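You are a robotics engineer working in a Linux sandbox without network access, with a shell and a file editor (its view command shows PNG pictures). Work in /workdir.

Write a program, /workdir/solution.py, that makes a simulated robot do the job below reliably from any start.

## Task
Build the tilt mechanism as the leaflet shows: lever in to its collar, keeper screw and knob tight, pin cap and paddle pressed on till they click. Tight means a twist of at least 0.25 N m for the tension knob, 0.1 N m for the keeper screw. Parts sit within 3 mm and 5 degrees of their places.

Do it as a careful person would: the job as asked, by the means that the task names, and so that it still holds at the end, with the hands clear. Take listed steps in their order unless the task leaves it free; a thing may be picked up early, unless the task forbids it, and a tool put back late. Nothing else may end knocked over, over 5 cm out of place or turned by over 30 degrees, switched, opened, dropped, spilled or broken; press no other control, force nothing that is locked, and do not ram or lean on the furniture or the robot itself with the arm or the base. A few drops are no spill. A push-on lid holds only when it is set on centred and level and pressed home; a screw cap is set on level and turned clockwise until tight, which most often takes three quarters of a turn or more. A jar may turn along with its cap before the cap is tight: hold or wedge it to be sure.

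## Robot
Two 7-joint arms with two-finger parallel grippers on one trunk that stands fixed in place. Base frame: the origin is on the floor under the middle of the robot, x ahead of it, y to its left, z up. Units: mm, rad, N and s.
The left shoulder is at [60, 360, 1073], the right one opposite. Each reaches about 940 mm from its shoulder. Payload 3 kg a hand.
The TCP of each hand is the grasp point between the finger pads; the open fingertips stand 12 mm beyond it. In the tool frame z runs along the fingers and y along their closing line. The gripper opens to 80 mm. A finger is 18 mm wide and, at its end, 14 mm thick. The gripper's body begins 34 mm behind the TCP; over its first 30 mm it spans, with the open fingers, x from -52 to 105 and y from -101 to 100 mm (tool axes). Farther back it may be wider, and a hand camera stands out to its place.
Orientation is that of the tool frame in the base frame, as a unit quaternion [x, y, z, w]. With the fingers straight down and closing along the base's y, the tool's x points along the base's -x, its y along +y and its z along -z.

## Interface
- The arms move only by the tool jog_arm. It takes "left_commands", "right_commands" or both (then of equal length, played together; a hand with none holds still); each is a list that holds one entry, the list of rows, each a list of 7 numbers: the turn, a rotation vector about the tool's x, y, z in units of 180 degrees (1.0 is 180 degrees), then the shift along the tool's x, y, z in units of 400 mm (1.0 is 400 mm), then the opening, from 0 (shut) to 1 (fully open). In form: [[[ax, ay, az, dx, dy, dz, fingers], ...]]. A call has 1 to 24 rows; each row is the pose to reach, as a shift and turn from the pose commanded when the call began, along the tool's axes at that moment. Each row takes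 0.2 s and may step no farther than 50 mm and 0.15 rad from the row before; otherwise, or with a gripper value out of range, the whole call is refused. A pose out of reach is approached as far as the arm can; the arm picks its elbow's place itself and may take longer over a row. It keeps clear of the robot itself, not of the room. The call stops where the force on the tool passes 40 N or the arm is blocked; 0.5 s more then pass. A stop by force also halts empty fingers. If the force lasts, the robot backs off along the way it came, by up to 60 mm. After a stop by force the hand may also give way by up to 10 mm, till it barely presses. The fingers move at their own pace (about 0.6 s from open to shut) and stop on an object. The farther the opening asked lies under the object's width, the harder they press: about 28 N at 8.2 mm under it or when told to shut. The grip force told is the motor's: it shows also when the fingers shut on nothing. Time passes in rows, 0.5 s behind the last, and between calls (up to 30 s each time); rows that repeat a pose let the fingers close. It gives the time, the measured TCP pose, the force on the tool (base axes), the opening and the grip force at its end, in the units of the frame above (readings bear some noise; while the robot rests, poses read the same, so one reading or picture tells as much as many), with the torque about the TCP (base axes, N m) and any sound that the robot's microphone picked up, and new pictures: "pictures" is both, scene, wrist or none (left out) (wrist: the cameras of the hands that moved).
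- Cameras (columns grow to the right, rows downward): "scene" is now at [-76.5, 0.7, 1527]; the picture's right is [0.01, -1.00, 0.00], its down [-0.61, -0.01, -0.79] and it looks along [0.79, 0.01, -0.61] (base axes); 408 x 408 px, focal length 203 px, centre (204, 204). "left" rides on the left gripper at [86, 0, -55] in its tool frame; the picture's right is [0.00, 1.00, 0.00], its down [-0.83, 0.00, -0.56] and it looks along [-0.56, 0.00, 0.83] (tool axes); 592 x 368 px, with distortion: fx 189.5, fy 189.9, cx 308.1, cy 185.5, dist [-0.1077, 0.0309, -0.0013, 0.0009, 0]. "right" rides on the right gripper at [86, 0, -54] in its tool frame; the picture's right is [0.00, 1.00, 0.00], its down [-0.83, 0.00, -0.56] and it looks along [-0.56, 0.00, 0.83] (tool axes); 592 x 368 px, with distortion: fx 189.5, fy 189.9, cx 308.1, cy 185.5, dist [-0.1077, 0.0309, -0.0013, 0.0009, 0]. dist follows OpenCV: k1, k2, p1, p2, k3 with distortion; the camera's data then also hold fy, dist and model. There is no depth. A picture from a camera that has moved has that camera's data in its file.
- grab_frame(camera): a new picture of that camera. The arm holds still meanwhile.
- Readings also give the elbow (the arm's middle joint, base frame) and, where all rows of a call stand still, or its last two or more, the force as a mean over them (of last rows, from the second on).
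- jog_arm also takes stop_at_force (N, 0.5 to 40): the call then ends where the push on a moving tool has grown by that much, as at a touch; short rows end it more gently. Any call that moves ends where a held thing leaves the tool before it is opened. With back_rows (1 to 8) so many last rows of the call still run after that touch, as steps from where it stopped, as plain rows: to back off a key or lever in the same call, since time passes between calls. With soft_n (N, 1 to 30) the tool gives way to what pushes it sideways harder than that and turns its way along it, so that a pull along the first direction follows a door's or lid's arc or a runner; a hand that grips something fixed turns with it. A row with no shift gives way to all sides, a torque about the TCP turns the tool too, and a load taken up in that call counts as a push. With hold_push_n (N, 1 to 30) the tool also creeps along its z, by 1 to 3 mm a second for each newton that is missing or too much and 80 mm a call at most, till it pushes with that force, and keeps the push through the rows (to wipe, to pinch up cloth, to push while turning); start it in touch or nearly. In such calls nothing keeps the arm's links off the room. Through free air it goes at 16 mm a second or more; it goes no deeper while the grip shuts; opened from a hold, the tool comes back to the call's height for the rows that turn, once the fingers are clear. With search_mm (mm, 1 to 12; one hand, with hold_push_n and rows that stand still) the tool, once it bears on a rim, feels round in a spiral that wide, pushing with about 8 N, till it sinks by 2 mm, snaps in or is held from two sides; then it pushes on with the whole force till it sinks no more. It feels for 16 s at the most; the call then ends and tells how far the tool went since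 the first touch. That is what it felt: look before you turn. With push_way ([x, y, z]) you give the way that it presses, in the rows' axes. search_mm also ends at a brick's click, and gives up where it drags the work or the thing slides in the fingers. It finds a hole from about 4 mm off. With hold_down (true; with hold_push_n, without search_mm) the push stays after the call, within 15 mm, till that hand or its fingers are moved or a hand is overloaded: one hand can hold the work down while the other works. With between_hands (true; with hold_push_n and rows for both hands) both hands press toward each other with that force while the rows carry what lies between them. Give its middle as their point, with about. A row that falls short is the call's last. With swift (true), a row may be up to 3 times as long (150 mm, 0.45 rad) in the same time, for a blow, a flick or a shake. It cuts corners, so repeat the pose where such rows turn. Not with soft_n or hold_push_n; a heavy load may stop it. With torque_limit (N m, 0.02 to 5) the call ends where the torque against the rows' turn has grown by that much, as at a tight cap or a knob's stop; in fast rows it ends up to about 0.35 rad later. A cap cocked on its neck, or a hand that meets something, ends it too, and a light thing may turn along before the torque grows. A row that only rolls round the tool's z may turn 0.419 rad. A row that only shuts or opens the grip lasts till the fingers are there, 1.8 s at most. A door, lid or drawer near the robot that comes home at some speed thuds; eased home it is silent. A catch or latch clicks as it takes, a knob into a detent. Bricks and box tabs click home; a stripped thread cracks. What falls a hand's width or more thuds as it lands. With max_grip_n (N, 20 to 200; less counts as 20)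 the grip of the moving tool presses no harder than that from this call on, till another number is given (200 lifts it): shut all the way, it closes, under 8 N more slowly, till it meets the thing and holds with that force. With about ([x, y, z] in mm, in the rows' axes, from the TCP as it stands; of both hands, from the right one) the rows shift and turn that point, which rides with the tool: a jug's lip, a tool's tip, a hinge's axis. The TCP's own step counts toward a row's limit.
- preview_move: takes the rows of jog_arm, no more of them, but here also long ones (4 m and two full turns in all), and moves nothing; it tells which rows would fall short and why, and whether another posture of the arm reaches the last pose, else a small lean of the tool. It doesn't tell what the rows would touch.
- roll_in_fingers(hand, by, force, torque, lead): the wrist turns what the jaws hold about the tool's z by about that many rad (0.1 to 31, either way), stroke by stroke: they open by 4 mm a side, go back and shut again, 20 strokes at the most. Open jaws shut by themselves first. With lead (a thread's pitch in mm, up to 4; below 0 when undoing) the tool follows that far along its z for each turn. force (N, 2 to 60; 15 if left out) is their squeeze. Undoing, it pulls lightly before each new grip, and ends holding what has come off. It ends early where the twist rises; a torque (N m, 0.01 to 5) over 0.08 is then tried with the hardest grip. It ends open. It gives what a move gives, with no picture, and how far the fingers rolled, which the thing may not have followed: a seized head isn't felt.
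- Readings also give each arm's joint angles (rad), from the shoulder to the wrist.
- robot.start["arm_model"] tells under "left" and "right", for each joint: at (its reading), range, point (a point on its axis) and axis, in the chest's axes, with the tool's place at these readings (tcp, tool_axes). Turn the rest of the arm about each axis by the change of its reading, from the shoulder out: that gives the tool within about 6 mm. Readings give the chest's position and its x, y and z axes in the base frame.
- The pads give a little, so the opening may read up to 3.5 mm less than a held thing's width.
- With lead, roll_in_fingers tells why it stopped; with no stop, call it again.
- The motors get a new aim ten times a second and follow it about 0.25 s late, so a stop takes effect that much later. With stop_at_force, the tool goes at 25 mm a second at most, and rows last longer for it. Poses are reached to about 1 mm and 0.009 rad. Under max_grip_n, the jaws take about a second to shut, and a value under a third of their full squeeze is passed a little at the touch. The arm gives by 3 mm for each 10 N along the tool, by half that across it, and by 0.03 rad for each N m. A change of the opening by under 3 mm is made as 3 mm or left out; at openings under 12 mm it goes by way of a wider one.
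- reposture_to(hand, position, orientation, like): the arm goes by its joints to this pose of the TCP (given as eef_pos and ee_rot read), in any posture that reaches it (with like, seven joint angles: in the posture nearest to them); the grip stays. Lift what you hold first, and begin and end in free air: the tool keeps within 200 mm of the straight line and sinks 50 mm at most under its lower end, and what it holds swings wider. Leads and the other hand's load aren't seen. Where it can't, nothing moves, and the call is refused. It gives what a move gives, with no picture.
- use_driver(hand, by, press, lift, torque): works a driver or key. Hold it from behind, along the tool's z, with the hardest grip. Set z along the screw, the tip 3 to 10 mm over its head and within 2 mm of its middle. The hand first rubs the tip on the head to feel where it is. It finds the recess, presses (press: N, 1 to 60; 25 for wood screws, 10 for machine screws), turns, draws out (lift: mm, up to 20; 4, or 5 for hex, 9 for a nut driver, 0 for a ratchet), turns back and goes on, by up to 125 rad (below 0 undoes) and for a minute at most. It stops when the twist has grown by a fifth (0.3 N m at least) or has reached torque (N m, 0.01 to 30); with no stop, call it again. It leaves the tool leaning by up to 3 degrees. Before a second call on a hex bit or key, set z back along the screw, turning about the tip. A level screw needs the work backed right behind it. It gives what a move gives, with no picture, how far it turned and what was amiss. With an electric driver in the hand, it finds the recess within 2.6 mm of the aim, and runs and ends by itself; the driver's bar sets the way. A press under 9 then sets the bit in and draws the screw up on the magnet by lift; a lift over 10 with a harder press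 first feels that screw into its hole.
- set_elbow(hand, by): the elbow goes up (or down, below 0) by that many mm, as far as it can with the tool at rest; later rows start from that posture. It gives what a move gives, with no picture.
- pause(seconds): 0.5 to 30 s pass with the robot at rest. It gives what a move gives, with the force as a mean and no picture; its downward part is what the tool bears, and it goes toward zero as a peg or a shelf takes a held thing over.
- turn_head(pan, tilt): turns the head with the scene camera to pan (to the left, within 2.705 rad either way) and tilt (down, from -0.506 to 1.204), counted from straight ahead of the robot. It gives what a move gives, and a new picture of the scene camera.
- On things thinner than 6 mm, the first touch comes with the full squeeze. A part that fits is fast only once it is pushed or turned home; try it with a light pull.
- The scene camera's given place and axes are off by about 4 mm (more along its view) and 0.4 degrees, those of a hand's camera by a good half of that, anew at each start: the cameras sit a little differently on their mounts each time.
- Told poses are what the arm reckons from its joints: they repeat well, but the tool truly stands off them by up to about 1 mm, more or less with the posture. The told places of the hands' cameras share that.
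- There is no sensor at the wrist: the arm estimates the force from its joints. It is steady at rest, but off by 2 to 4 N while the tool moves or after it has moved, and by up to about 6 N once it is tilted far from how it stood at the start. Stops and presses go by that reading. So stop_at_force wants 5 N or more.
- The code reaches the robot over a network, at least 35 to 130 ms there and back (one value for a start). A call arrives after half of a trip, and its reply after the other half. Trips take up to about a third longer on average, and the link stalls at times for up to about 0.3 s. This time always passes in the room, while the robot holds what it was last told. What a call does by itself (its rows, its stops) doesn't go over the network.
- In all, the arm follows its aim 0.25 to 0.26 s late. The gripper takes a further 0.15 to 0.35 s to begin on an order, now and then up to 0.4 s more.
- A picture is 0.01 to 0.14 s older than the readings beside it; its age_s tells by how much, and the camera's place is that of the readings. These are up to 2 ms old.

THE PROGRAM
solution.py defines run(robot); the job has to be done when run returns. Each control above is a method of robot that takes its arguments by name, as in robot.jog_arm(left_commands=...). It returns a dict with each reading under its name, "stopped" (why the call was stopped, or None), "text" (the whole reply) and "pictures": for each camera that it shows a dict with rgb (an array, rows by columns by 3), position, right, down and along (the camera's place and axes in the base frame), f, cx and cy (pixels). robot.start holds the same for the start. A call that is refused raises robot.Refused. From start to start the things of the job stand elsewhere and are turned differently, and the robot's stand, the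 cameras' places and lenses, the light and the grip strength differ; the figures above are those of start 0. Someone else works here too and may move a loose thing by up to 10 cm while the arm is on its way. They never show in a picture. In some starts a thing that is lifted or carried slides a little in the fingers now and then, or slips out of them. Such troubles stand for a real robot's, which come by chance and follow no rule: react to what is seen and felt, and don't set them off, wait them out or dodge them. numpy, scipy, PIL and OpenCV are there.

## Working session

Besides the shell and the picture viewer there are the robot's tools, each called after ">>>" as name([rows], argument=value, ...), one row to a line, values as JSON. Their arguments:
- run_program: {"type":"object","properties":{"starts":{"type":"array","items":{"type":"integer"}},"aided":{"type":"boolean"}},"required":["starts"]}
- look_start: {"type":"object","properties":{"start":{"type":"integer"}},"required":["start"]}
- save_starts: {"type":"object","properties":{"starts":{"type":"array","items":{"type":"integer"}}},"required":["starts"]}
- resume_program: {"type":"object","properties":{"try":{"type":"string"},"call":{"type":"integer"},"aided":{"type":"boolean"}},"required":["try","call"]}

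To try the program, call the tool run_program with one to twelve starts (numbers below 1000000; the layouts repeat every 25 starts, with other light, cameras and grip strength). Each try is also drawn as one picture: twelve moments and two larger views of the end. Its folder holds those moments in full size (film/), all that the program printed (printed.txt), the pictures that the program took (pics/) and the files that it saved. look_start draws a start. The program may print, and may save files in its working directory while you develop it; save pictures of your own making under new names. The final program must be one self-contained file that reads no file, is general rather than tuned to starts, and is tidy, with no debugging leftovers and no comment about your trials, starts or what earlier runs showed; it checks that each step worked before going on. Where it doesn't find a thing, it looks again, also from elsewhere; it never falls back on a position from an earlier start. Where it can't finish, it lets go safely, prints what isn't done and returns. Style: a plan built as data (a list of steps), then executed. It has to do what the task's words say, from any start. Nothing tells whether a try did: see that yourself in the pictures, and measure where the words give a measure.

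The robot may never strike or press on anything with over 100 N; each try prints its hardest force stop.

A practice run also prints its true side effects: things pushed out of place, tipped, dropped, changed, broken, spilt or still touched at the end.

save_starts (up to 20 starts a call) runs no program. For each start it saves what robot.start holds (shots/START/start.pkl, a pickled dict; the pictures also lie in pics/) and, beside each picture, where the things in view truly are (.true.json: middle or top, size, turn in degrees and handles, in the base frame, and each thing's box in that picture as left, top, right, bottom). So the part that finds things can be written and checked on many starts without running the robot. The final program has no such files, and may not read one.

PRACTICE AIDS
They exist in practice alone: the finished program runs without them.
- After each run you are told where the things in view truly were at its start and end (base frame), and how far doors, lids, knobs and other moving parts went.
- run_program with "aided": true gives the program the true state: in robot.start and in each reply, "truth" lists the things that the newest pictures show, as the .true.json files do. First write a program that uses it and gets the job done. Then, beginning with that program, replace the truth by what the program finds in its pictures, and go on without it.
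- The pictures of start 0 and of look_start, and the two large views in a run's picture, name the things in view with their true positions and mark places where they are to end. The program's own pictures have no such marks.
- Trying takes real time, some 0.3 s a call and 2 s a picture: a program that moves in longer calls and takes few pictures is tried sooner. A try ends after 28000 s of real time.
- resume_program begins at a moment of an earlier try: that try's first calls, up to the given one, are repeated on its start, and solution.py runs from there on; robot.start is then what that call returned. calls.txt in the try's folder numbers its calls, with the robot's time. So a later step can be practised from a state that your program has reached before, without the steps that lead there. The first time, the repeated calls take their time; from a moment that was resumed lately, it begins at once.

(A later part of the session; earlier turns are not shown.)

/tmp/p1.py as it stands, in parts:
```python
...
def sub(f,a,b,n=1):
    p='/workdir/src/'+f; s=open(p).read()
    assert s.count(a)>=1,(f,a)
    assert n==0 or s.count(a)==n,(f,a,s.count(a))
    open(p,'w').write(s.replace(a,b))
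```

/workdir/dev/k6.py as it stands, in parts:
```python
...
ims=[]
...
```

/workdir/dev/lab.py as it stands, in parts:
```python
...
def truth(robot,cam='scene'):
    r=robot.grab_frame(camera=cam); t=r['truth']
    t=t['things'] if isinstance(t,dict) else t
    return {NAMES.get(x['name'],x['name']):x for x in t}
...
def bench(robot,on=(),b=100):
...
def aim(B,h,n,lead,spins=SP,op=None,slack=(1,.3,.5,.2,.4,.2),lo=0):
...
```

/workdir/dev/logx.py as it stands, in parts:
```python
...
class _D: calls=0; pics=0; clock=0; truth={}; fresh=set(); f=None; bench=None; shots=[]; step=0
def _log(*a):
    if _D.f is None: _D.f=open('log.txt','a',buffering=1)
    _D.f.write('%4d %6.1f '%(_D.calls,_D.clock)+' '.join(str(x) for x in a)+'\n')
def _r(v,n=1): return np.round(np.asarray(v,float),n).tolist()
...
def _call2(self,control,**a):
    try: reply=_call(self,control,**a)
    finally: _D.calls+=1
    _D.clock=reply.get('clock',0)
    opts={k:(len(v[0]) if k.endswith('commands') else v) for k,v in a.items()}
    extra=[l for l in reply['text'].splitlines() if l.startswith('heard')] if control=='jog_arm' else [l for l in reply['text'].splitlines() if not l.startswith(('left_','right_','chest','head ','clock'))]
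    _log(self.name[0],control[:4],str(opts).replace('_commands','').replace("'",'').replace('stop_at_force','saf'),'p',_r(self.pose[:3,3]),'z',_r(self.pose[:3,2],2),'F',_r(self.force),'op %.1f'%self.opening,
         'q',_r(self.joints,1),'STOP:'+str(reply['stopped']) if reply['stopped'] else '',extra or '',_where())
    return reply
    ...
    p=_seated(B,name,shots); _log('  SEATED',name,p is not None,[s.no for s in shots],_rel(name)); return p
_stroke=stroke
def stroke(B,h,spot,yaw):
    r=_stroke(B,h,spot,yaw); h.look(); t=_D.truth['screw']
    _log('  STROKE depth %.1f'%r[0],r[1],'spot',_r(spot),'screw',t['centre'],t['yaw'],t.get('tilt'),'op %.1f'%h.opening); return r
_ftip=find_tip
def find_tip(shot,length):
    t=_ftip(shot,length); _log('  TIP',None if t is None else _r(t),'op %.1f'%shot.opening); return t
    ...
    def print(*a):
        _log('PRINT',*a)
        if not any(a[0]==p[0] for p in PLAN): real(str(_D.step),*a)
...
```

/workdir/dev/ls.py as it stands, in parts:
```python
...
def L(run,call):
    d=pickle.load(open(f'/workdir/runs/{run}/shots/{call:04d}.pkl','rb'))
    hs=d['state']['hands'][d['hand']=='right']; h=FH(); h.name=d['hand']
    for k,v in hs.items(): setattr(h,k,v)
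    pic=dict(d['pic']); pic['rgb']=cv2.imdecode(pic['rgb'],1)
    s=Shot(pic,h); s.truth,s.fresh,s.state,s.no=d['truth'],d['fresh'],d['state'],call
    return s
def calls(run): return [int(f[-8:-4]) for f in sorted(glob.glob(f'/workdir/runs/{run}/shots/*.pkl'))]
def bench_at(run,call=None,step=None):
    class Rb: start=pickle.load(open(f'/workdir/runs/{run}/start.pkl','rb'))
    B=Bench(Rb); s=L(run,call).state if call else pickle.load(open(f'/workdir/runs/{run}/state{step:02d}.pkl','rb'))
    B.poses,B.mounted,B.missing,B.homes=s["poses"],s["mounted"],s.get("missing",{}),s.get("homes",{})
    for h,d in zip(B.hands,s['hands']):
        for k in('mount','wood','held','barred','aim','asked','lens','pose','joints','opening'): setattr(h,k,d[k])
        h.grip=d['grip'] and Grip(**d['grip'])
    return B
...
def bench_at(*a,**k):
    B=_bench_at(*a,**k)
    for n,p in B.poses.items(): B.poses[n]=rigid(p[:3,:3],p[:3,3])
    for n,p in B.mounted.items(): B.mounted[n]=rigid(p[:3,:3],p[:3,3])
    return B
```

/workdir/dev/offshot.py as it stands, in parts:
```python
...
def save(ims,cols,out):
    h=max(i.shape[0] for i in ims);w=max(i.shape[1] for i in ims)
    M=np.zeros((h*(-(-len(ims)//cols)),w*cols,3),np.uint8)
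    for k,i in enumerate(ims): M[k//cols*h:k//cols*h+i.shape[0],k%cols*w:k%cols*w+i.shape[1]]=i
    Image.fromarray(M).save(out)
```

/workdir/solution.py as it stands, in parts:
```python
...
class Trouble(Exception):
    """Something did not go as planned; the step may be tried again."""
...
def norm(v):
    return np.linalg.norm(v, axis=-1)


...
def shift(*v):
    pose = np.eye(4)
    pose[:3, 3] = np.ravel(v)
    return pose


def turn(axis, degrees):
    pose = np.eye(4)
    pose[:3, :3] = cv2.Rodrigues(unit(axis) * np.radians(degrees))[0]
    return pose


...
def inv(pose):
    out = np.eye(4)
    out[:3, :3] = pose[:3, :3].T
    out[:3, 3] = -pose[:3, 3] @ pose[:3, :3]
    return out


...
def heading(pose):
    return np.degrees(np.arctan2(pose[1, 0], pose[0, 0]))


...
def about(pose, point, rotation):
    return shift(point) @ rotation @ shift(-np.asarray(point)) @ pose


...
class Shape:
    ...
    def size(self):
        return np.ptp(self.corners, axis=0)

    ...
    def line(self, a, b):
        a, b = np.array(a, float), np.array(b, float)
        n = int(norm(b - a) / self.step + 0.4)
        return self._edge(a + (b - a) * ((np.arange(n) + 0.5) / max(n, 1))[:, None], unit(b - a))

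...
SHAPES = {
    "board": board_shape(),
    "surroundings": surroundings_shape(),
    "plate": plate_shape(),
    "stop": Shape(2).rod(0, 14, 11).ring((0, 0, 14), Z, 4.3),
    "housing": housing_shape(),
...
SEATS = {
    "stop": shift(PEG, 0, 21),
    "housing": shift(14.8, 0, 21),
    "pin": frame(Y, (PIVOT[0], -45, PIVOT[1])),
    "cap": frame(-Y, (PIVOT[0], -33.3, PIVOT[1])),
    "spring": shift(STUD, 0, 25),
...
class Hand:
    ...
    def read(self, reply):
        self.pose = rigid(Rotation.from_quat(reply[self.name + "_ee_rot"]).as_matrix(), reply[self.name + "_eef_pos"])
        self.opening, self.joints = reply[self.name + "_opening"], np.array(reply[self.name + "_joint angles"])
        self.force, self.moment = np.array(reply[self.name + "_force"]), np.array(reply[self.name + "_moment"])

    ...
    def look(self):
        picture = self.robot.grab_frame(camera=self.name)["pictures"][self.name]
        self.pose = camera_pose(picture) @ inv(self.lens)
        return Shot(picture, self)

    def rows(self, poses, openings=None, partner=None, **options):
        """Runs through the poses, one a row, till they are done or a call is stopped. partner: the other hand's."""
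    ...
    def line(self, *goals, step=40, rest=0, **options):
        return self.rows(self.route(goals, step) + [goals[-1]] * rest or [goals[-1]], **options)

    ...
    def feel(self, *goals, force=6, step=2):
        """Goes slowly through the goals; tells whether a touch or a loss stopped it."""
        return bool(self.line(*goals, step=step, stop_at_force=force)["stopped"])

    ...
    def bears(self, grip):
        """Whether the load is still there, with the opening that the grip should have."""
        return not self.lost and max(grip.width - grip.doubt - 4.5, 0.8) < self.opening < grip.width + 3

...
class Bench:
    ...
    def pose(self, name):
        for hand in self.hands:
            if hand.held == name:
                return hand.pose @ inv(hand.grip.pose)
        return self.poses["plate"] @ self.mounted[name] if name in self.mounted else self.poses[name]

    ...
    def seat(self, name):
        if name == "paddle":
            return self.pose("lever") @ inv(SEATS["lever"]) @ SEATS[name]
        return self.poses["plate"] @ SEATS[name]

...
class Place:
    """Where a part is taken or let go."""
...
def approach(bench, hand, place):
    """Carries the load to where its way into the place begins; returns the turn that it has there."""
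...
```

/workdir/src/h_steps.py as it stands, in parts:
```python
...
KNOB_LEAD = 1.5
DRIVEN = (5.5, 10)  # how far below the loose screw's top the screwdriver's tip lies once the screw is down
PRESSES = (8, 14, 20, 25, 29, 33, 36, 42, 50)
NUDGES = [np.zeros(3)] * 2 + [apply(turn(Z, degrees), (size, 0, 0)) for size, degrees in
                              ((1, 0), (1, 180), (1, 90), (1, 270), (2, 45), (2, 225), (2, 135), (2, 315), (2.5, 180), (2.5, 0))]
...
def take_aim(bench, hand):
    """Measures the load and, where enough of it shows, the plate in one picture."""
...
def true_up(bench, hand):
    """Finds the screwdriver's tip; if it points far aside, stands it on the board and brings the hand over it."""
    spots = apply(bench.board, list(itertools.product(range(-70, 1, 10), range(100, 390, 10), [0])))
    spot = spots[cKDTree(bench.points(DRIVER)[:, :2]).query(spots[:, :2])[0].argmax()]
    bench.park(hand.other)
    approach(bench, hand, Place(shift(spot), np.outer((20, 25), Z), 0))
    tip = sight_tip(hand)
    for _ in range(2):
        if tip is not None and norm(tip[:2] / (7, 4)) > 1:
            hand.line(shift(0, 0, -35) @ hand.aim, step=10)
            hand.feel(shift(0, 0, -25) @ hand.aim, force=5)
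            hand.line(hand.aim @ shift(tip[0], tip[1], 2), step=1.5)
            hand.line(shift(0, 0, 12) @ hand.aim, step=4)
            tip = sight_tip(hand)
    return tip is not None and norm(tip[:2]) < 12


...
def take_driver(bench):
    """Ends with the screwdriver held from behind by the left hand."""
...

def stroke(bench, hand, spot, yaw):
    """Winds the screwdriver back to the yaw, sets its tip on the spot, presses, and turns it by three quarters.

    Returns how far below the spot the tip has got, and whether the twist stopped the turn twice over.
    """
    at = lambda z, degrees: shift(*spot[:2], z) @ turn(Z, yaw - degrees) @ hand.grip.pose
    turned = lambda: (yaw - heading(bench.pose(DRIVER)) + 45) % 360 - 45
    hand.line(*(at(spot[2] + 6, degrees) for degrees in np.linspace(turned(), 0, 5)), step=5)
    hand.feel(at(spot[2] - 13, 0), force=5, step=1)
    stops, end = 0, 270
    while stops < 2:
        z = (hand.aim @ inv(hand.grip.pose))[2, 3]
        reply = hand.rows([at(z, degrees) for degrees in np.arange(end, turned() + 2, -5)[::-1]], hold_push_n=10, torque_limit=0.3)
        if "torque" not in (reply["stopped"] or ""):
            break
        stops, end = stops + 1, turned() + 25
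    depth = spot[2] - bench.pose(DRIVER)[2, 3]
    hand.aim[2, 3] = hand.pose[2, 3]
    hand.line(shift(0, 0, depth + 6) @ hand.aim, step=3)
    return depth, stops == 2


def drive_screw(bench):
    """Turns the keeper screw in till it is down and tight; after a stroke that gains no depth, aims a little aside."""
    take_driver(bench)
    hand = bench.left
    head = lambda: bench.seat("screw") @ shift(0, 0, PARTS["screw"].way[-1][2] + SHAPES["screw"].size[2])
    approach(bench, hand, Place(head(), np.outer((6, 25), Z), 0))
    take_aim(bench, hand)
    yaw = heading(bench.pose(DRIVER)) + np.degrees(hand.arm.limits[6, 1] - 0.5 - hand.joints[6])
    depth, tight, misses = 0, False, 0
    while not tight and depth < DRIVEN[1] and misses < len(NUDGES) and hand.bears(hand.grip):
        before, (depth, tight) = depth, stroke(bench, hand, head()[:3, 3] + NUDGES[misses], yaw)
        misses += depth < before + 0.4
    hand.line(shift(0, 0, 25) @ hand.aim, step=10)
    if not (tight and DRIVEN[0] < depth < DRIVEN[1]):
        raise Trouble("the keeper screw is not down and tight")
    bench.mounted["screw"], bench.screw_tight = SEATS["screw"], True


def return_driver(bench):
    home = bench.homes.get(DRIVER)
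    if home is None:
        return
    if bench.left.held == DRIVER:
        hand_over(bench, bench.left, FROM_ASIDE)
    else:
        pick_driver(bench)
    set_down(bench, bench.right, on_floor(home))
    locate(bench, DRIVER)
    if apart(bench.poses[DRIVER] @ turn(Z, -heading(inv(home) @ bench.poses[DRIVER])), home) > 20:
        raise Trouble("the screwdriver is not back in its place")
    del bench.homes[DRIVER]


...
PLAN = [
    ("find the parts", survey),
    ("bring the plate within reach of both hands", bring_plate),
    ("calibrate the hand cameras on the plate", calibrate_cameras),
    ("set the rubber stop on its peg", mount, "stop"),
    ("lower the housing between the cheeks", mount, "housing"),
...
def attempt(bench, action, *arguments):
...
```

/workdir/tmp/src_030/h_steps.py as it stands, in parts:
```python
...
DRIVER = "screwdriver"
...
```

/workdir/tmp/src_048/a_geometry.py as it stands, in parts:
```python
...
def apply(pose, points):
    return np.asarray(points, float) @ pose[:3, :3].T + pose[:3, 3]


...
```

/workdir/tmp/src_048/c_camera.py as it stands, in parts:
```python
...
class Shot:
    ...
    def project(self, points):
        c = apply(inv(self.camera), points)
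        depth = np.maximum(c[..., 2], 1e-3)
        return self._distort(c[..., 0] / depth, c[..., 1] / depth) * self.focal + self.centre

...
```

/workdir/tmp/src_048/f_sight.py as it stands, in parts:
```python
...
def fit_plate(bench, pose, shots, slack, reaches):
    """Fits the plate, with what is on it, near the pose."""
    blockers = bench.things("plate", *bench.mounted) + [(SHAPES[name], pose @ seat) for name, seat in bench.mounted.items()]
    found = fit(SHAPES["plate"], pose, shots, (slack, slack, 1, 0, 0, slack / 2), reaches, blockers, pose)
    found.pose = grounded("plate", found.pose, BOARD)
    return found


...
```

```bash
cd /workdir; cat > /tmp/e.py <<'E'
exec(open('/tmp/p1.py').read())
s=open('/workdir/src/h_steps.py').read()
a=s.index('def stroke('); b=s.index('def return_driver(')
new='''def screw_top(bench):
    """The top of the keeper screw's head, once it is driven home."""
    return bench.seat("screw") @ shift(0, 0, SHAPES["screw"].size[2])


def stroke(bench, hand, nudge):
    """Winds the screwdriver back, sets its tip on the screw, presses, turns it by three quarters and lifts it.

    Returns the tip's height over the driven screw's top, and whether the twist stopped the turn three times over.
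    """
    back = np.degrees(hand.arm.limits[6, 1] - 0.5 - hand.joints[6])
    hand.line(*(about(hand.aim, bench.pose(DRIVER)[:3, 3], turn(Z, share * back)) for share in (0.25, 0.5, 0.75, 1)))
    take_aim(bench, hand)
    hand.aim, hand.doubt = hand.pose, np.zeros(2)
    spot, yaw = screw_top(bench)[:3, 3] + nudge, heading(bench.pose(DRIVER))
    at = lambda height, degrees=0: shift(spot + height * Z) @ turn(Z, yaw - degrees) @ hand.grip.pose
    height_of = lambda pose: (pose @ inv(hand.grip.pose))[2, 3] - spot[2]
    turned = lambda: (yaw - heading(bench.pose(DRIVER)) + 30) % 360 - 30
    hand.feel(at(height_of(hand.aim) - 3), at(-6), force=5, step=1.5)
    stops, end = 0, 270
    while stops < 3:
        angles = np.r_[[turned()] * 3, np.arange(turned() + 4, end, 4)]
        reply = hand.rows([at(height_of(hand.aim), degrees) for degrees in angles], hold_push_n=10, torque_limit=0.3)
        if "torque" not in (reply["stopped"] or ""):
            break
        stops, end = stops + 1, turned() + 20
    height = height_of(hand.pose)
    hand.aim[2, 3] = hand.pose[2, 3] - 0.3 * hand.force[2]
    hand.line(shift(0, 0, 15) @ hand.aim, step=4)
    return height, stops == 3


def turn_down(bench, hand, nudge):
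    """Makes strokes while each one sinks by what the thread allows; returns the tip's heights and whether it ended tight."""
    heights, gain = [], STROKE_LEAD
    while gain > 0.3 * STROKE_LEAD and hand.bears(hand.grip):
        height, tight = stroke(bench, hand, nudge)
        gain, heights = heights[-1] - height if heights else STROKE_LEAD, heights + [height]
        if tight and gain > -1 and DRIVEN[0] < height < DRIVEN[1]:
            return heights, True
        if gain > 2 * STROKE_LEAD or height < DRIVEN[0]:
            break
    return heights, False


def drive_screw(bench):
    """Turns the keeper screw in till it is down and tight. Where the strokes stop gaining, the tip is measured anew."""
    misses = 0
    while misses < 6:
        take_driver(bench)
        approach(bench, bench.left, Place(screw_top(bench), np.outer((12, 26), Z), 0))
        heights, tight = turn_down(bench, bench.left, NUDGES[misses])
        if tight:
            bench.mounted["screw"], bench.screw_tight = SEATS["screw"], True
            return bench.left.line(shift(0, 0, 25) @ bench.left.aim, step=10)
        misses += 1 if len(heights) < 3 else 0.2
    raise Trouble("the keeper screw is not down and tight")


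'''
new=new.replace("NUDGES[misses]","NUDGES[int(misses)]")
open('/workdir/src/h_steps.py','w').write(s[:a]+new+s[b:])
sub('h_steps.py',"DRIVEN = (5.5, 10)  # how far below the loose screw's top the screwdriver's tip lies once the screw is down","STROKE_LEAD = 0.75  # how far the keeper screw sinks in one stroke\nDRIVEN = (-3.2, 1.2)  # between these heights over the driven screw's top the screwdriver's tip is in its recess")
sub('h_steps.py',"return tip is not None and norm(tip[:2]) < 12","return tip is not None and norm(tip[:2]) < 12 and tip[2] < 191")
s=open('/workdir/dev/logx.py').read()
a=s.index('_stroke=stroke'); b=s.index('_ftip=find_tip')
s=s[:a]+'''_stroke=stroke
def stroke(B,h,nudge):
    r=_stroke(B,h,nudge); t=_D.truth['screw']
    _log('  STROKE height %.1f'%r[0],r[1],'spot',_r(screw_top(B)[:3,3]+nudge),'screw before',t['centre'],t['yaw'],'op %.1f'%h.opening,'M',_r(h.moment,2)); return r
'''+s[b:]
s=s.replace("'F',_r(self.force),'op","'F',_r(self.force),*(['M %.2f'%self.moment[2]] if 'torque_limit' in a else []),'op")
open('/workdir/dev/logx.py','w').write(s)
E
python3 /tmp/e.py; cat > dev/lab_drv.py <<'E'
def lab(bench):
    h=bench.left
    attempt(bench, drive_screw); h.look(); print(_D.truth['screw'])
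    if bench.screw_tight:
        # how much twist can the driver bring?
        h.line(shift(0,0,-25)@h.aim,step=10)
        tip=bench.pose(DRIVER)[:3,3]
        h.line(about(h.aim,tip,turn(Z,45)),about(h.aim,tip,turn(Z,100)))
        h.feel(shift(0,0,-25)@h.aim,force=5,step=1)
        for press in (10,):
          for k in range(26):
            r=h.rows([about(h.aim,tip,turn(Z,-d)) for d in (0,1.5,3,4.5,4.5,4.5)],hold_push_n=press)
            print('twist',k,'M %.2f'%h.moment[2],'z %.1f'%h.pose[2,3],'op',h.opening,h.sounds[-1:])
            if h.moment[2]>0.9: break
        h.line(shift(0,0,25)@h.aim,step=4); h.look(); print(_D.truth['screw'])
    raise SystemExit
PLAN[14] = ('lab', lab)
E
sh dev/build.sh dev/logx.py dev/lab_drv.py; python3 -c "import ast;ast.parse(open('solution.py').read())"
```

```text
(no output)
```

>>> resume_program(try="048_start52", call=410, aided=true)

```text
start 52: the program ran to its end; ended at 1053 s after 43 calls; force stops 0; side effects: none; picture: runs/051_start52/film.png
truly, at the start (base frame, mm): mechanism plate middle [798.0, 141.0, 790.0], turned -89.0 degrees; rubber stop middle [837.0, 315.0, 756.0], turned -48.0 degrees; rocker housing middle [701.0, 299.0, 787.0], turned -89.0 degrees; pivot pin middle [630.0, 419.0, 763.0], turned -179.0 degrees; tension spring middle [845.0, 413.0, 769.0], turned -106.0 degrees; spring sleeve middle [703.0, 543.0, 767.0], turned -46.0 degrees; spring washer middle [759.0, 425.0, 758.0], turned -89.0 degrees; height lever middle [632.0, -92.0, 763.0], turned -179.0 degrees; lever keeper middle [740.0, 9.0, 769.0], turned -149.0 degrees; short gas lift middle [694.0, -141.0, 777.0], turned 1.0 degrees; pin cap middle [732.0, -282.0, 757.0], turned 96.0 degrees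; tension knob middle [788.0, 497.0, 770.0], turned -55.0 degrees; keeper screw middle [614.0, -334.0, 753.0], turned 26.0 degrees; height paddle middle [775.0, -149.0, 757.0], turned 95.0 degrees; cross screwdriver middle [847.0, -149.0, 764.0], turned -89.0 degrees; mechanism parts board middle [769.0, 100.0, 757.0], turned -89.0 degrees
truly, at the end (base frame, mm): mechanism plate middle [712.0, 153.0, 790.0], turned -99.0 degrees; rocker housing middle [727.0, 152.0, 808.0], turned -99.0 degrees; pivot pin middle [718.0, 155.0, 791.0], turned -9.0 degrees; tension spring middle [776.0, 143.0, 794.0], turned -130.0 degrees; spring sleeve middle [776.0, 142.0, 792.0], turned 125.0 degrees; spring washer middle [776.0, 144.0, 816.0], turned -159.0 degrees; height lever middle [656.0, 93.0, 799.0], turned 168.0 degrees; lever keeper middle [647.0, 118.0, 808.0], turned -100.0 degrees; short gas lift middle [693.0, -141.0, 777.0], turned 1.0 degrees; pin cap middle [711.0, 111.0, 791.0], turned -8.0 degrees; tension knob middle [776.0, 143.0, 840.0], turned -100.0 degrees; keeper screw middle [631.0, 121.0, 809.0], turned -14.0 degrees; height paddle middle [775.0, -149.0, 757.0], turned 89.0 degrees; cross screwdriver middle [639.0, 248.0, 782.0], turned 36.0 degrees; mechanism parts board middle [769.0, 100.0, 757.0], turned -89.0 degrees
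14   trouble: the left hand did not get through: stopped in row 9 (left hand): the held thing left the tool; the commanded pose is now the measured one
14 {'name': 'keeper screw', 'centre': [631.0, 121.0, 809.0], 'size': [11.0, 11.0, 16.0], 'yaw': -14.0, 'tilt': 0, 'foot_top_z': [801.0, 817.0]}
until
```

```bash
cd /workdir; cat > dev/dl.sh <<'E'
#!/bin/sh
# driver log, short
sed -n '/STEP 14/,/STEP 1[5-9]/p' runs/$1/log.txt | sed -e 's/hold_push_n/hp/; s/torque_limit/tl/; s/lab>drive_screw>//; s/STOP:stopped in//; s/(left hand)//; s/; the commanded pose.*got//; s/; the commanded pose.*one//; s/the force on the tool changed by as much as was asked/touch/; s/ q \[[^]]*\]//' | cut -c1-${2:-170}
E
chmod +x dev/dl.sh; dev/dl.sh 051_start52
```

```text
 410    0.0 ==== STEP 14 lab cpu 1
 410    0.0 ==== STEP -1 drive_screw cpu 1
 411  940.6 l jog_ {left: 4, saf: np.float64(12.068503626573163)} p [665.6, 197.9, 1024.4] z [-0.01, -0.0, -1.0] F [-1.6, -1.8, 0.2] op 28.4   take_driver>true_up>approac
 412  942.9 l jog_ {left: 9} p [734.7, 329.4, 959.5] z [-0.02, -0.01, -1.0] F [-1.3, -0.7, -1.4] op 28.4   take_driver>true_up>approach>travel>follow
 413  946.4 l jog_ {left: 24, saf: 5} p [735.1, 329.9, 934.8] z [-0.02, -0.01, -1.0] F [-0.6, -1.4, 0.4] op 28.4  row 15 : touch  take_driver>true_up>sight_tip>feel
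 414  948.0 l jog_ {left: 5} p [734.6, 329.9, 980.0] z [-0.02, -0.01, -1.0] F [0.1, -1.1, -1.3] op 28.4   take_driver>true_up>sight_tip
 415  948.0 l LOOK take_driver>true_up>sight_tip
 415  948.0   TIP [-3.8, 1.5, 185.8] op 28.4
 416  952.0 l jog_ {left: 15} p [629.8, 119.7, 1037.1] z [-0.03, 0.0, -1.0] F [-0.4, -0.3, -0.4] op 28.4   approach>travel>follow
 417  953.1 l jog_ {left: 1, saf: np.float64(11.4482186966203)} p [629.9, 120.7, 1023.4] z [-0.03, 0.0, -1.0] F [-1.4, -0.4, -0.2] op 28.4   approach>travel>follow
 418  956.9 l jog_ {left: 16} p [629.7, 121.3, 1023.5] z [0.0, -0.02, -1.0] F [-2.2, -1.0, -1.0] op 28.4   turn_down>stroke>stroke
 419  956.9 l LOOK turn_down>stroke>stroke>take_aim
 419  956.9   FIT fit_plate plate shots [419] sup 0.59 n 561 moved [0.2, 1.0, -1.1] turned [0.0, 0.0, 0.1] err[-0.1, 1.0, -1.0] dyaw -0.2 tilt 0
 420  961.3 l jog_ {left: 23, saf: 5} p [630.2, 121.1, 1001.4] z [0.0, -0.02, -1.0] F [-1.6, 0.5, 0.8] op 28.4  row 19 : touch  turn_down>stroke>stroke>feel
 421  967.8 l jog_ {left: 24, hp: 10, tl: 0.3} p [631.1, 120.7, 1001.2] z [-0.02, -0.01, -1.0] F [-0.4, -1.9, 0.7] M 0.05 op 28.4  row 20 : the torque grew by the amount 
 422  969.7 l jog_ {left: 7, hp: 10, tl: 0.3} p [631.3, 120.5, 1001.2] z [-0.01, -0.01, -1.0] F [-0.7, -0.6, 7.0] M 0.13 op 28.4   turn_down>stroke>stroke
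 423  971.1 l jog_ {left: 4} p [630.6, 121.0, 1010.3] z [-0.02, 0.0, -1.0] F [-1.3, 0.4, -1.1] op 28.4   turn_down>stroke>stroke
 423  971.1   STROKE height 4.1 False spot [630.4, 121.1, 811.3] screw before [630.0, 121.0, 810.0] 171.0 op 28.4 M [-0.16, -0.12, -0.26]
 424  974.0 l jog_ {left: 12} p [632.1, 121.7, 1010.5] z [-0.0, -0.02, -1.0] F [-1.3, 0.7, -1.3] op 28.4   turn_down>stroke>stroke
 425  974.0 l LOOK turn_down>stroke>stroke>take_aim
 425  974.0   FIT fit_plate plate shots [425] sup 0.55 n 571 moved [-0.3, -0.9, -1.1] turned [0.0, 0.0, 0.0] err[-0.4, 0.1, -1.0] dyaw -0.1 tilt 0
 426  976.6 l jog_ {left: 14, saf: 5} p [629.7, 120.9, 1002.2] z [0.0, -0.02, -1.0] F [-2.8, -1.1, 0.2] op 28.4  row 9 : touch  turn_down>stroke>stroke>feel
 427  981.9 l jog_ {left: 24, hp: 10, tl: 0.3} p [629.9, 119.6, 1001.8] z [-0.01, -0.0, -1.0] F [-2.3, 0.2, 6.8] M 0.24 op 28.4   turn_down>stroke>stroke
 428  987.4 l jog_ {left: 24, hp: 10, tl: 0.3} p [629.8, 119.4, 1000.5] z [0.0, 0.02, -1.0] F [-1.6, -0.8, 8.2] M 0.10 op 28.4   turn_down>stroke>stroke
 429  992.4 l jog_ {left: 22, hp: 10, tl: 0.3} p [629.6, 119.5, 1000.3] z [0.03, -0.01, -1.0] F [-2.9, -1.1, 8.1] M 0.20 op 28.4   turn_down>stroke>stroke
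 430  993.7 l jog_ {left: 4} p [629.9, 120.2, 1010.6] z [0.03, -0.0, -1.0] F [-1.0, 0.2, -1.2] op 28.4   turn_down>stroke>stroke
 430  993.7   STROKE height 3.2 False spot [630.1, 120.2, 811.3] screw before [630.0, 121.0, 810.0] 91.0 op 28.4 M [-0.19, 0.03, 0.07]
 431  999.1 l jog_ {left: 24} p [630.6, 118.9, 1010.1] z [-0.01, 0.0, -1.0] F [-1.2, 0.7, -1.5] op 28.4   turn_down>stroke>stroke
 432 1002.2 l jog_ {left: 12} p [631.0, 120.7, 1011.4] z [0.0, -0.02, -1.0] F [-1.3, -0.6, -1.9] op 28.4   turn_down>stroke>stroke
 433 1002.2 l LOOK turn_down>stroke>stroke>take_aim
 433 1002.2   FIT fit_plate plate shots [433] sup 0.56 n 562 moved [0.3, 0.7, -0.6] turned [0.0, 0.0, 0.3] err[-0.0, 0.8, -0.5] dyaw 0.2 tilt 0
 434 1004.6 l jog_ {left: 15, saf: 5} p [631.1, 119.9, 1004.7] z [-0.0, -0.02, -1.0] F [-0.8, 0.1, -0.8] op 28.4  row 9 : touch  turn_down>stroke>stroke>feel
 435 1010.0 l jog_ {left: 24, hp: 10, tl: 0.3} p [630.9, 120.1, 1004.3] z [-0.02, -0.01, -1.0] F [-2.4, -1.1, 7.6] M -0.04 op 28.4   turn_down>stroke>stroke
 436 1019.0 l jog_ {left: 24, hp: 10, tl: 0.3} p [630.7, 120.4, 1004.1] z [0.0, 0.02, -1.0] F [-1.2, -0.4, 8.1] M 0.04 op 28.4   turn_down>stroke>stroke
 437 1024.8 l jog_ {left: 22, hp: 10, tl: 0.3} p [630.9, 120.0, 1003.7] z [0.03, -0.01, -1.0] F [-1.5, -0.2, 8.2] M 0.00 op 28.4   turn_down>stroke>stroke
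 438 1026.2 l jog_ {left: 4} p [630.4, 120.8, 1013.4] z [0.02, -0.01, -1.0] F [-1.9, -1.1, -1.5] op 28.4   turn_down>stroke>stroke
 438 1026.2   STROKE height 6.6 False spot [630.6, 120.4, 811.3] screw before [630.0, 121.0, 810.0] -106.0 op 28.4 M [-0.02, -0.23, -0.1]
 439 1027.8 l jog_ {left: 1, saf: np.float64(12.861263012043166)} p [630.3, 121.0, 1029.8] z [0.02, -0.01, -1.0] F [-1.8, -0.7, -0.4] op 28.4   take_driver>true_up>approa
 440 1033.2 l jog_ {left: 24} p [720.1, 298.0, 1045.1] z [-0.02, -0.01, -1.0] F [-0.7, 0.2, -2.1] op 28.4   take_driver>true_up>approach>travel>follow
 441 1035.5 l jog_ {left: 9} p [734.9, 329.0, 958.1] z [-0.02, -0.01, -1.0] F [-1.1, 0.0, -0.4] op 28.4   take_driver>true_up>approach>travel>follow
 442 1038.9 l jog_ {left: 24, saf: 5} p [735.5, 328.9, 935.9] z [-0.02, -0.01, -1.0] F [-0.9, 0.1, 0.0] op 28.4  row 14 : touch  take_driver>true_up>sight_tip>feel
 443 1040.5 l jog_ {left: 5} p [734.5, 328.9, 981.0] z [-0.02, -0.01, -1.0] F [-1.9, 0.0, -2.4] op 28.4   take_driver>true_up>sight_tip
 444 1040.5 l LOOK take_driver>true_up>sight_tip
 444 1040.5   TIP [-5.5, -2.8, 186.9] op 28.4
 445 1042.0 l jog_ {left: 4} p [734.8, 328.7, 945.6] z [-0.02, -0.01, -1.0] F [-1.7, 0.2, -1.3] op 28.4   take_driver>true_up
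 446 1044.1 l jog_ {left: 13, saf: 5} p [735.1, 328.9, 935.8] z [-0.02, -0.01, -1.0] F [-0.3, 0.6, 0.9] op 28.4  row 8 : touch  take_driver>true_up>feel
 447 1045.6 l jog_ {left: 5} p [740.5, 326.4, 935.9] z [-0.03, -0.01, -1.0] F [-2.0, 1.2, 4.3] op 28.4   take_driver>true_up
 448 1046.8 l jog_ {left: 3} p [740.0, 326.1, 945.1] z [-0.02, -0.01, -1.0] F [-2.1, 0.2, -2.3] op 28.4   take_driver>true_up
 449 1048.9 l jog_ {left: 24, saf: 5} p [740.3, 326.1, 935.8] z [-0.02, -0.01, -1.0] F [-1.8, -0.5, -0.1] op 28.4  row 8 : touch  take_driver>true_up>sight_tip>feel
 450 1050.5 l jog_ {left: 5} p [740.1, 326.3, 980.4] z [-0.02, -0.01, -1.0] F [0.3, -1.4, -1.4] op 28.4   take_driver>true_up>sight_tip
 451 1050.5 l LOOK take_driver>true_up>sight_tip
 451 1050.5   TIP [-1.5, -2.2, 186.8] op 28.4
 452 1053.1 l jog_ {left: 15} p [697.8, 247.5, 1069.0] z [-0.01, 0.0, -1.0] F [-0.8, 0.0, -0.7] op 0.0  row 9 : the held thing left the tool ['heard: thud'] approach>trav
 452 1053.1 TROUBLE the left hand did not get through: stopped in row 9 : the held thing left the tool approach>travel>follow
 452 1053.1 PRINT   trouble: the left hand did not get through: stopped in row 9 : the held thing left the tool
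 453 1053.1 l LOOK lab
 453 1053.1 PRINT {'name': 'keeper screw', 'centre': [631.0, 121.0, 809.0], 'size': [11.0, 11.0, 16.0], 'yaw': -14.0, 'tilt': 0, 'foot_top_z': [801.0, 817.0]}
 453 1053.1 END cpu 3
```

```bash
cd /workdir; grep -n "screwdriver" -A3 src/b_models.py | head -12; grep -n "def gripper_shape" -A16 src/b_models.py; cat > /tmp/v.py <<'E'
exec(open('/workdir/dev/ls.py').read())
run=sys.argv[1]; ims=[]
for c in map(int,sys.argv[2:]):
    s=L(run,c); G=s.state['hands'][0]['grip']['pose']; tip=inv(G)[:3,3]
    t=s.truth['screwdriver']; print(c,tip.round(1),'centre in tool',apply(inv(s.tool),t['centre']).round(1),find_tip(s,tip[2]))
    p=s.project(apply(s.tool,np.array([[0,0,185.]])))[0].astype(int); k=6
    im=cv2.resize(np.uint8(s.rgb[p[1]-25:p[1]+95,p[0]-25:p[0]+25]),None,fx=k,fy=k,interpolation=cv2.INTER_CUBIC)
    q=((s.project(apply(s.tool,tip[None]))[0]-p+25+.5)*k).astype(int); cv2.drawMarker(im,tuple(map(int,q)),(0,255,0),cv2.MARKER_CROSS,9)
    ims.append(im)
Image.fromarray(np.hstack(ims)).save('/tmp/a.png')
E
OMP_NUM_THREADS=1 python3 /tmp/v.py 051_start52 415 419 425 433 444
```

```text
100:    "screwdriver": Shape(3).turned((0, 1.2), (4, 2.3), (103.5, 2.3), (103.5, 10.3), (107.5, 12.7), (126.5, 12.5), (152, 16),
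101-                                   (195.5, 16.8), (204, 10)).ring((0, 0, 126.5), Z, 12.6).ring((0, 0, 191.5), Z, 16.8),
102-}
103-
104:SHAPES["screwdriver"].corners[:, 0] *= 0.8  # its handle is flatter than it is wide
105-
106-SEATS = {
107-    "stop": shift(PEG, 0, 21),
39:def gripper_shape(opening):
40-    """In the tool's frame; all but the fingers is drawn a little too large."""
41-    s = Shape().prism([(-21, -32), (21, -32), (34, -72), (34, -122), (-34, -122), (-34, -72)], -106, 106, (0, 2, 1), False)
42-    for side in (1, -1):
43-        y = lambda d: side * (opening / 2 + d)
44-        s.box((-9.2, 9.2), sorted((y(0), y(14))), (-5, 12.4), False)
45-        s.prism([(y(8), -5), (y(14), -5), (y(26), -24), (y(26), -34), (y(10), -34)], -10.5, 10.5, (1, 2, 0), False)
46-    s.box((-55, -25), (-27, 27), (-86, -34), False).box((20, 78), (-83, -20), (-150, -103), False)
47-    s.prism([(73, -56), (93, -42), (117, -66), (100, -86), (30, -104), (30, -83)], -22, 22, (0, 2, 1), False)
48-    return s.rod(-290, -100, 50, edges=False)
49-
50-
51-def board_shape():
52-    """The parts board with its cradles and its label; z is 0 on its top."""
53-    s = Shape(10).loop([(-175, -450, 0), (175, -450, 0), (175, 450, 0), (-175, 450, 0)])
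54-    for x, half, places, top in ((-134, 10, (295, 340), 15), (-139, 10, (-110, -265), 15),
55-                                 (-78, 21, (-155,), 30), (-78, 31, (-248, -316), 30)):
415 [ -4.8   2.5 184.3] centre in tool [-1.3 -3.2 84.1] [ -3.2   1.5 184.3]
419 [ -3.8   1.5 185.8] centre in tool [-0.6 -3.3 83.9] [  7.   14.8 185.8]
425 [ -3.8   1.5 185.8] centre in tool [-2.  -3.2 83.4] [-10.2  -9.2 185.8]
433 [ -3.8   1.5 185.8] centre in tool [-1.8 -4.4 84.9] [-11.5  -7.8 185.8]
444 [ -3.8   1.5 185.8] centre in tool [-1.5 -4.8 84. ] [ -5.   -3.  185.8]
```

View /tmp/a.png

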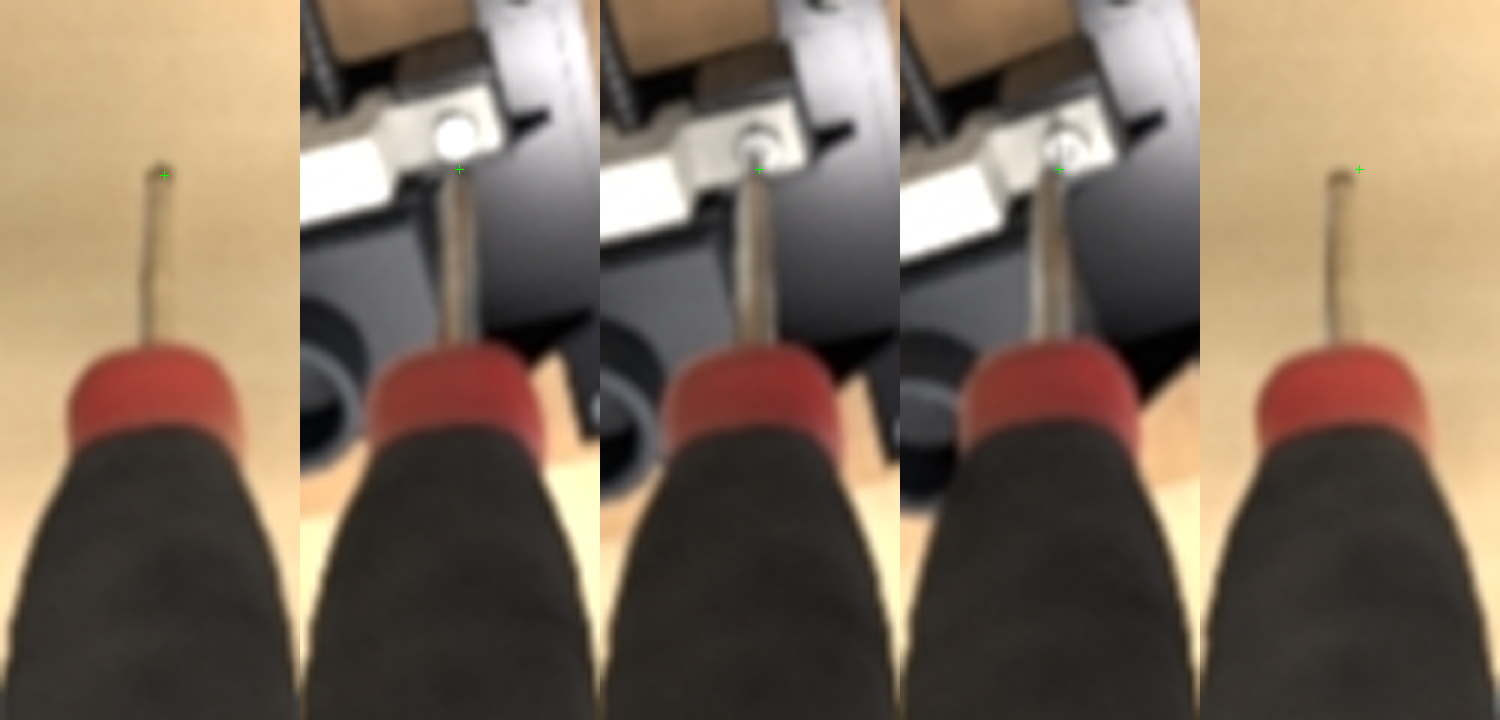

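```bash
cd /workdir; for r in runs/048_* runs/038_*; do echo "$(basename $r): $(grep 'left the tool' $r/log.txt | grep -v 'TROUBLE\|PRINT' | awk '{printf "%s(%s %s) ", $2, $3, $NF}' | sed 's/[a-z_]*>travel>follow/travel/g' | cut -c1-220) | drv: $(grep -a 'TIP' $r/log.txt | sed 's/.*TIP //; s/ op//' | tr '\n' ' ' | cut -c1-160)"; done
```

```text
048_start37:  | drv: [-3.5, 2.8, 181.1] 28.8 
048_start38: 985.5(r drive_screw>take_driver>pick_driver>fetch>pick>pick) 1358.4(r mount>bring>fetch>pick>pick)  | drv: [1.0, 1.8, 178.0] 29.2 
048_start39: 456.2(l mount>bring>travel) 1536.5(l drive_screw>take_driver>pick_driver>travel)  | drv: [-0.5, 1.0, 179.4] 29.2 [0.8, 1.2, 183.8] 29.0 [1.0, 2.5, 178.9] 31.7 
048_start40:  | drv: [2.2, 1.5, 180.7] 28.8 [8.8, 0.5, 180.7] 28.8 [5.8, 0.8, 180.8] 28.8 [11.5, 1.8, 180.1] 28.8 [8.5, 1.8, 180.3] 28.8 [6.8, 1.8, 180.0] 28.8 
048_start41:  | drv: [2.8, 0.5, 180.2] 29.0 
048_start42: 557.0(l mount>bring>travel) 1309.3(r set_screw>mount>bring>fetch>pick>pick) 1355.1(r set_screw>mount>bring>travel)  | drv: [1.2, 1.2, 179.9] 29.0 [6.5, 1.0, 179.8] 29.0 
048_start43:  | drv: 
048_start44:  | drv: [-1.8, 3.0, 181.5] 28.9 
048_start52: 1234.4(l resume>check_seat>check_seat>views>view>park>follow)  | drv: [-4.8, 2.5, 184.3] 28.8 [1.2, 1.0, 185.9] 28.4 [6.0, 6.5, 185.1] 28.8 [2.8, 5.8, 185.2] 28.8 [2.2, 5.8, 185.2] 28.8 
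048_start53:  | drv: [3.0, 0.5, 183.5] 28.8 [5.8, 0.5, 188.1] 28.5 [0.2, 7.2, 179.0] 31.6 [0.2, 6.8, 178.8] 31.6 [0.5, 6.5, 178.8] 31.6 
048_start54: 608.5(l screw_on_knob>bring>travel)  | drv: [-0.5, 2.0, 180.5] 28.8 
048_start59: 797.2(r mount>bring>travel)  | drv: [0.8, 1.5, 180.4] 28.8 
038_start25:  | drv: [1.0, 1.2, 177.7] 29.2 
038_start26:  | drv: [-0.2, 1.5, 180.3] 29.0 
038_start27:  | drv: [-1.2, -1.8, 178.6] 29.0 [9.5, -2.0, 178.3] 29.0 [9.0, -1.8, 178.4] 29.0 [7.8, -1.5, 178.4] 29.0 [9.5, -0.5, 185.2] 28.8 [5.8, 0.2, 184.9] 28.8 [-5.8, 3.0, 179.
038_start28:  | drv: [3.2, 1.0, 181.9] 29.0 [6.0, -0.5, 184.0] 28.7 [2.5, -1.8, 184.1] 29.0 [4.2, -1.5, 186.0] 28.7 [6.2, -2.5, 189.2] 28.3 [2.0, -1.5, 189.3] 28.7 
038_start29: 186.9(l mount>bring>travel) 574.9(l mount>bring>fetch>pick>pick)  | drv: 
038_start30:  | drv: [0.0, 1.0, 180.2] 28.9 
038_start31:  | drv: [0.2, 0.8, 180.5] 28.8 [2.2, 1.0, 180.3] 28.8 
038_start32:  | drv: [-7.8, 2.2, 199.6] 28.7 [0.0, 2.0, 179.5] 28.7 
038_start33:  | drv: [-1.2, 1.2, 178.9] 29.1 
038_start34: 331.6(r press_on>bring>travel)  | drv: [0.2, 0.5, 183.3] 28.6 
038_start35:  | drv: [-3.5, 1.8, 180.4] 28.9 
038_start36:  | drv: [3.8, -0.5, 182.3] 28.8 
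```

```bash
cd /workdir; cat > /tmp/v.py <<'E'
exec(open('/workdir/dev/ls.py').read())
run='049_start52'; ims=[]
def band(s):
    p=s.project(apply(s.tool,np.array([[0,0,70.]])))[0].astype(int)
    w=s.rgb[p[1]-25:p[1]+25,p[0]-35:p[0]+35].astype(float)
    red=np.clip((w[...,0]-w[...,1])/(w[...,0]+w[...,1]+10)*8-1.4,0,1)
    v,u=np.indices(red.shape); return np.array([(red*u).sum(),(red*v).sum(),red.sum()**2/100])/red.sum()
for c in calls(run)[1:]:
    s=L(run,c); B=bench_at(run,c); G=s.state['hands'][0]['grip']['pose']; tip=inv(G)[:3,3]
    s.blockers.append((SHAPES[DRIVER],s.tool@inv(G)))
    f=fit_plate(B,B.poses['plate'],[s],1.5,(4,3,2,1.5))
    top=(f.pose@SEATS['screw'])[:3,3].copy(); top[2]=apply(s.tool,tip)[2]
    t=apply(inv(s.tool),top)
    print(c,'sup %.2f n %d'%(f.support,f.count),'screw',top.round(1),'inferred tip',t.round(1),'band',band(s).round(2))
    p=s.project(apply(s.tool,np.array([[0,0,185.]])))[0].astype(int); k=6
    im=cv2.resize(np.uint8(s.rgb[p[1]-20:p[1]+40,p[0]-20:p[0]+20]),None,fx=k,fy=k,interpolation=cv2.INTER_CUBIC)
    for x,col in((tip,(0,255,0)),(t,(255,0,0))):
        q=((s.project(apply(s.tool,x[None]))[0]-p+20+.5)*k).astype(int); cv2.drawMarker(im,tuple(map(int,q)),col,cv2.MARKER_CROSS,9)
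    ims.append(im)
Image.fromarray(np.vstack([np.hstack(ims[:5]),np.hstack(ims[5:10])])).save('/tmp/a.png')
for c in calls('051_start52')[:-1]:
    s=L('051_start52',c); print(c,band(s).round(2))
E
OMP_NUM_THREADS=1 python3 /tmp/v.py
```

```text
Traceback (most recent call last):
  File "/tmp/v.py", line 9, in <module>
    s=L(run,c); B=bench_at(run,c); G=s.state['hands'][0]['grip']['pose']; tip=inv(G)[:3,3]
                  ~~~~~~~~^^^^^^^
  File "<string>", line 26, in bench_at
  File "<string>", line 15, in bench_at
  File "<string>", line 15, in Rb
FileNotFoundError: [Errno 2] No such file or directory: '/workdir/runs/049_start52/start.pkl'
```

View /tmp/a.png

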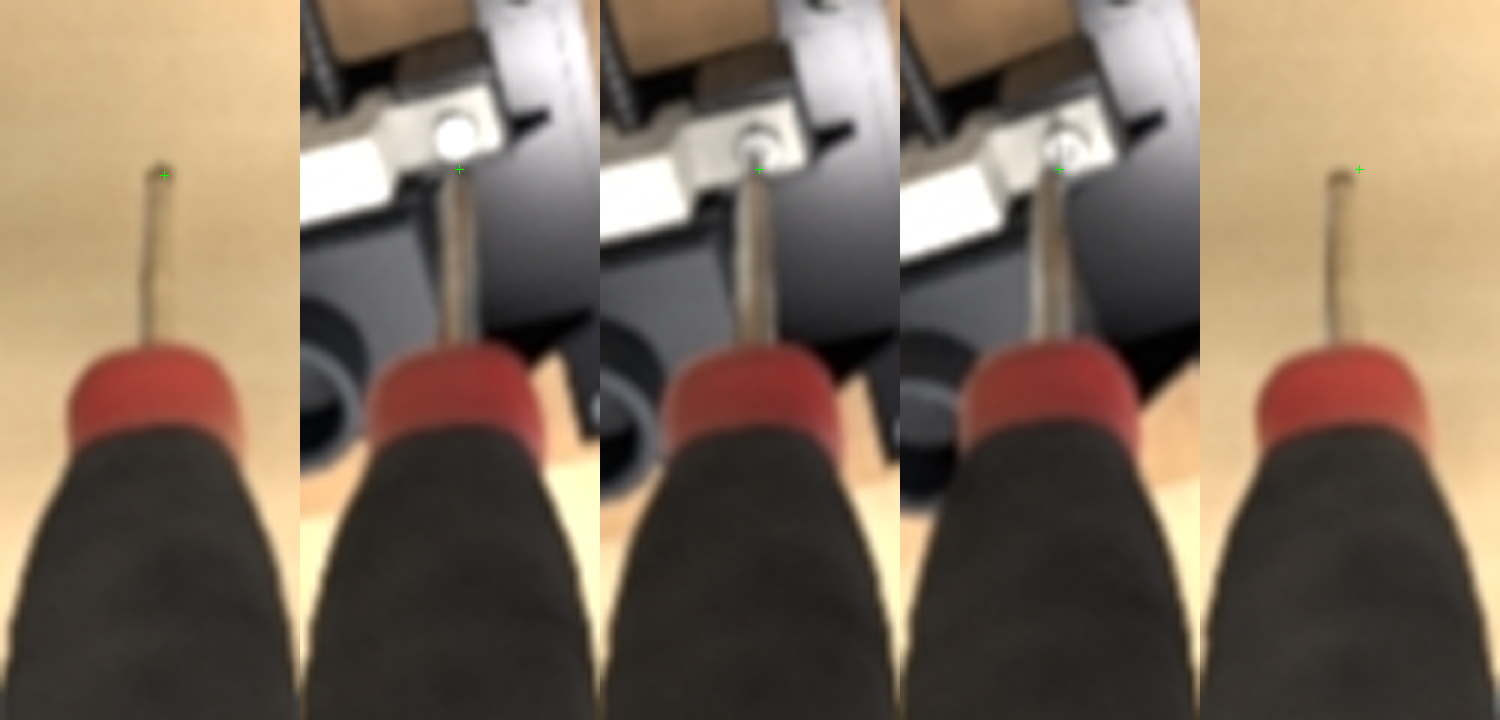

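```bash
cd /workdir; for r in 049 050 051; do cp runs/048_start52/start.pkl runs/${r}_start52/; done; OMP_NUM_THREADS=1 python3 /tmp/v.py
```

```text
412 sup 0.56 n 534 screw [630.1 120.2 829. ] inferred tip [ -4.7   2.4 184.3] band [38.8 16.4  4.6]
419 sup 0.60 n 454 screw [629.9 120.4 816.5] inferred tip [ -6.3   0.  184.3] band [35.1 17.5  3.1]
427 sup 0.60 n 459 screw [629.7 120.9 816. ] inferred tip [ -6.3  -0.1 184.3] band [35.4 17.6  3.2]
435 sup 0.59 n 459 screw [629.9 120.8 815.2] inferred tip [ -6.8  -0.1 184.3] band [35.1 17.6  3.1]
443 sup 0.60 n 459 screw [630.  120.7 817.6] inferred tip [ -6.2   1.2 184.3] band [34.9 17.6  3.2]
451 sup 0.60 n 459 screw [629.9 120.8 816.8] inferred tip [ -5.9   1.8 184.3] band [34.2 17.7  3. ]
459 sup 0.61 n 461 screw [629.7 120.9 814.9] inferred tip [ -7.7   0.8 184.3] band [35.5 17.   3.1]
467 sup 0.61 n 459 screw [630.  120.7 813.6] inferred tip [ -7.6   0.3 184.3] band [35.2 17.1  3. ]
475 sup 0.59 n 453 screw [630.1 120.5 812.5] inferred tip [ -7.4   0.3 184.3] band [35.1 17.3  3. ]
483 sup 0.57 n 497 screw [630.3 120.1 811.8] inferred tip [ -5.2  -0.  184.3] band [33.5 17.2  3.4]
415 [34.7 16.4  3.3]
419 [36.8 15.8  3.8]
425 [36.5 16.   3.8]
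433 [36.6 15.2  3.9]
444 [32.6 16.4  3.2]
451 [32.9 15.2  3.4]
```

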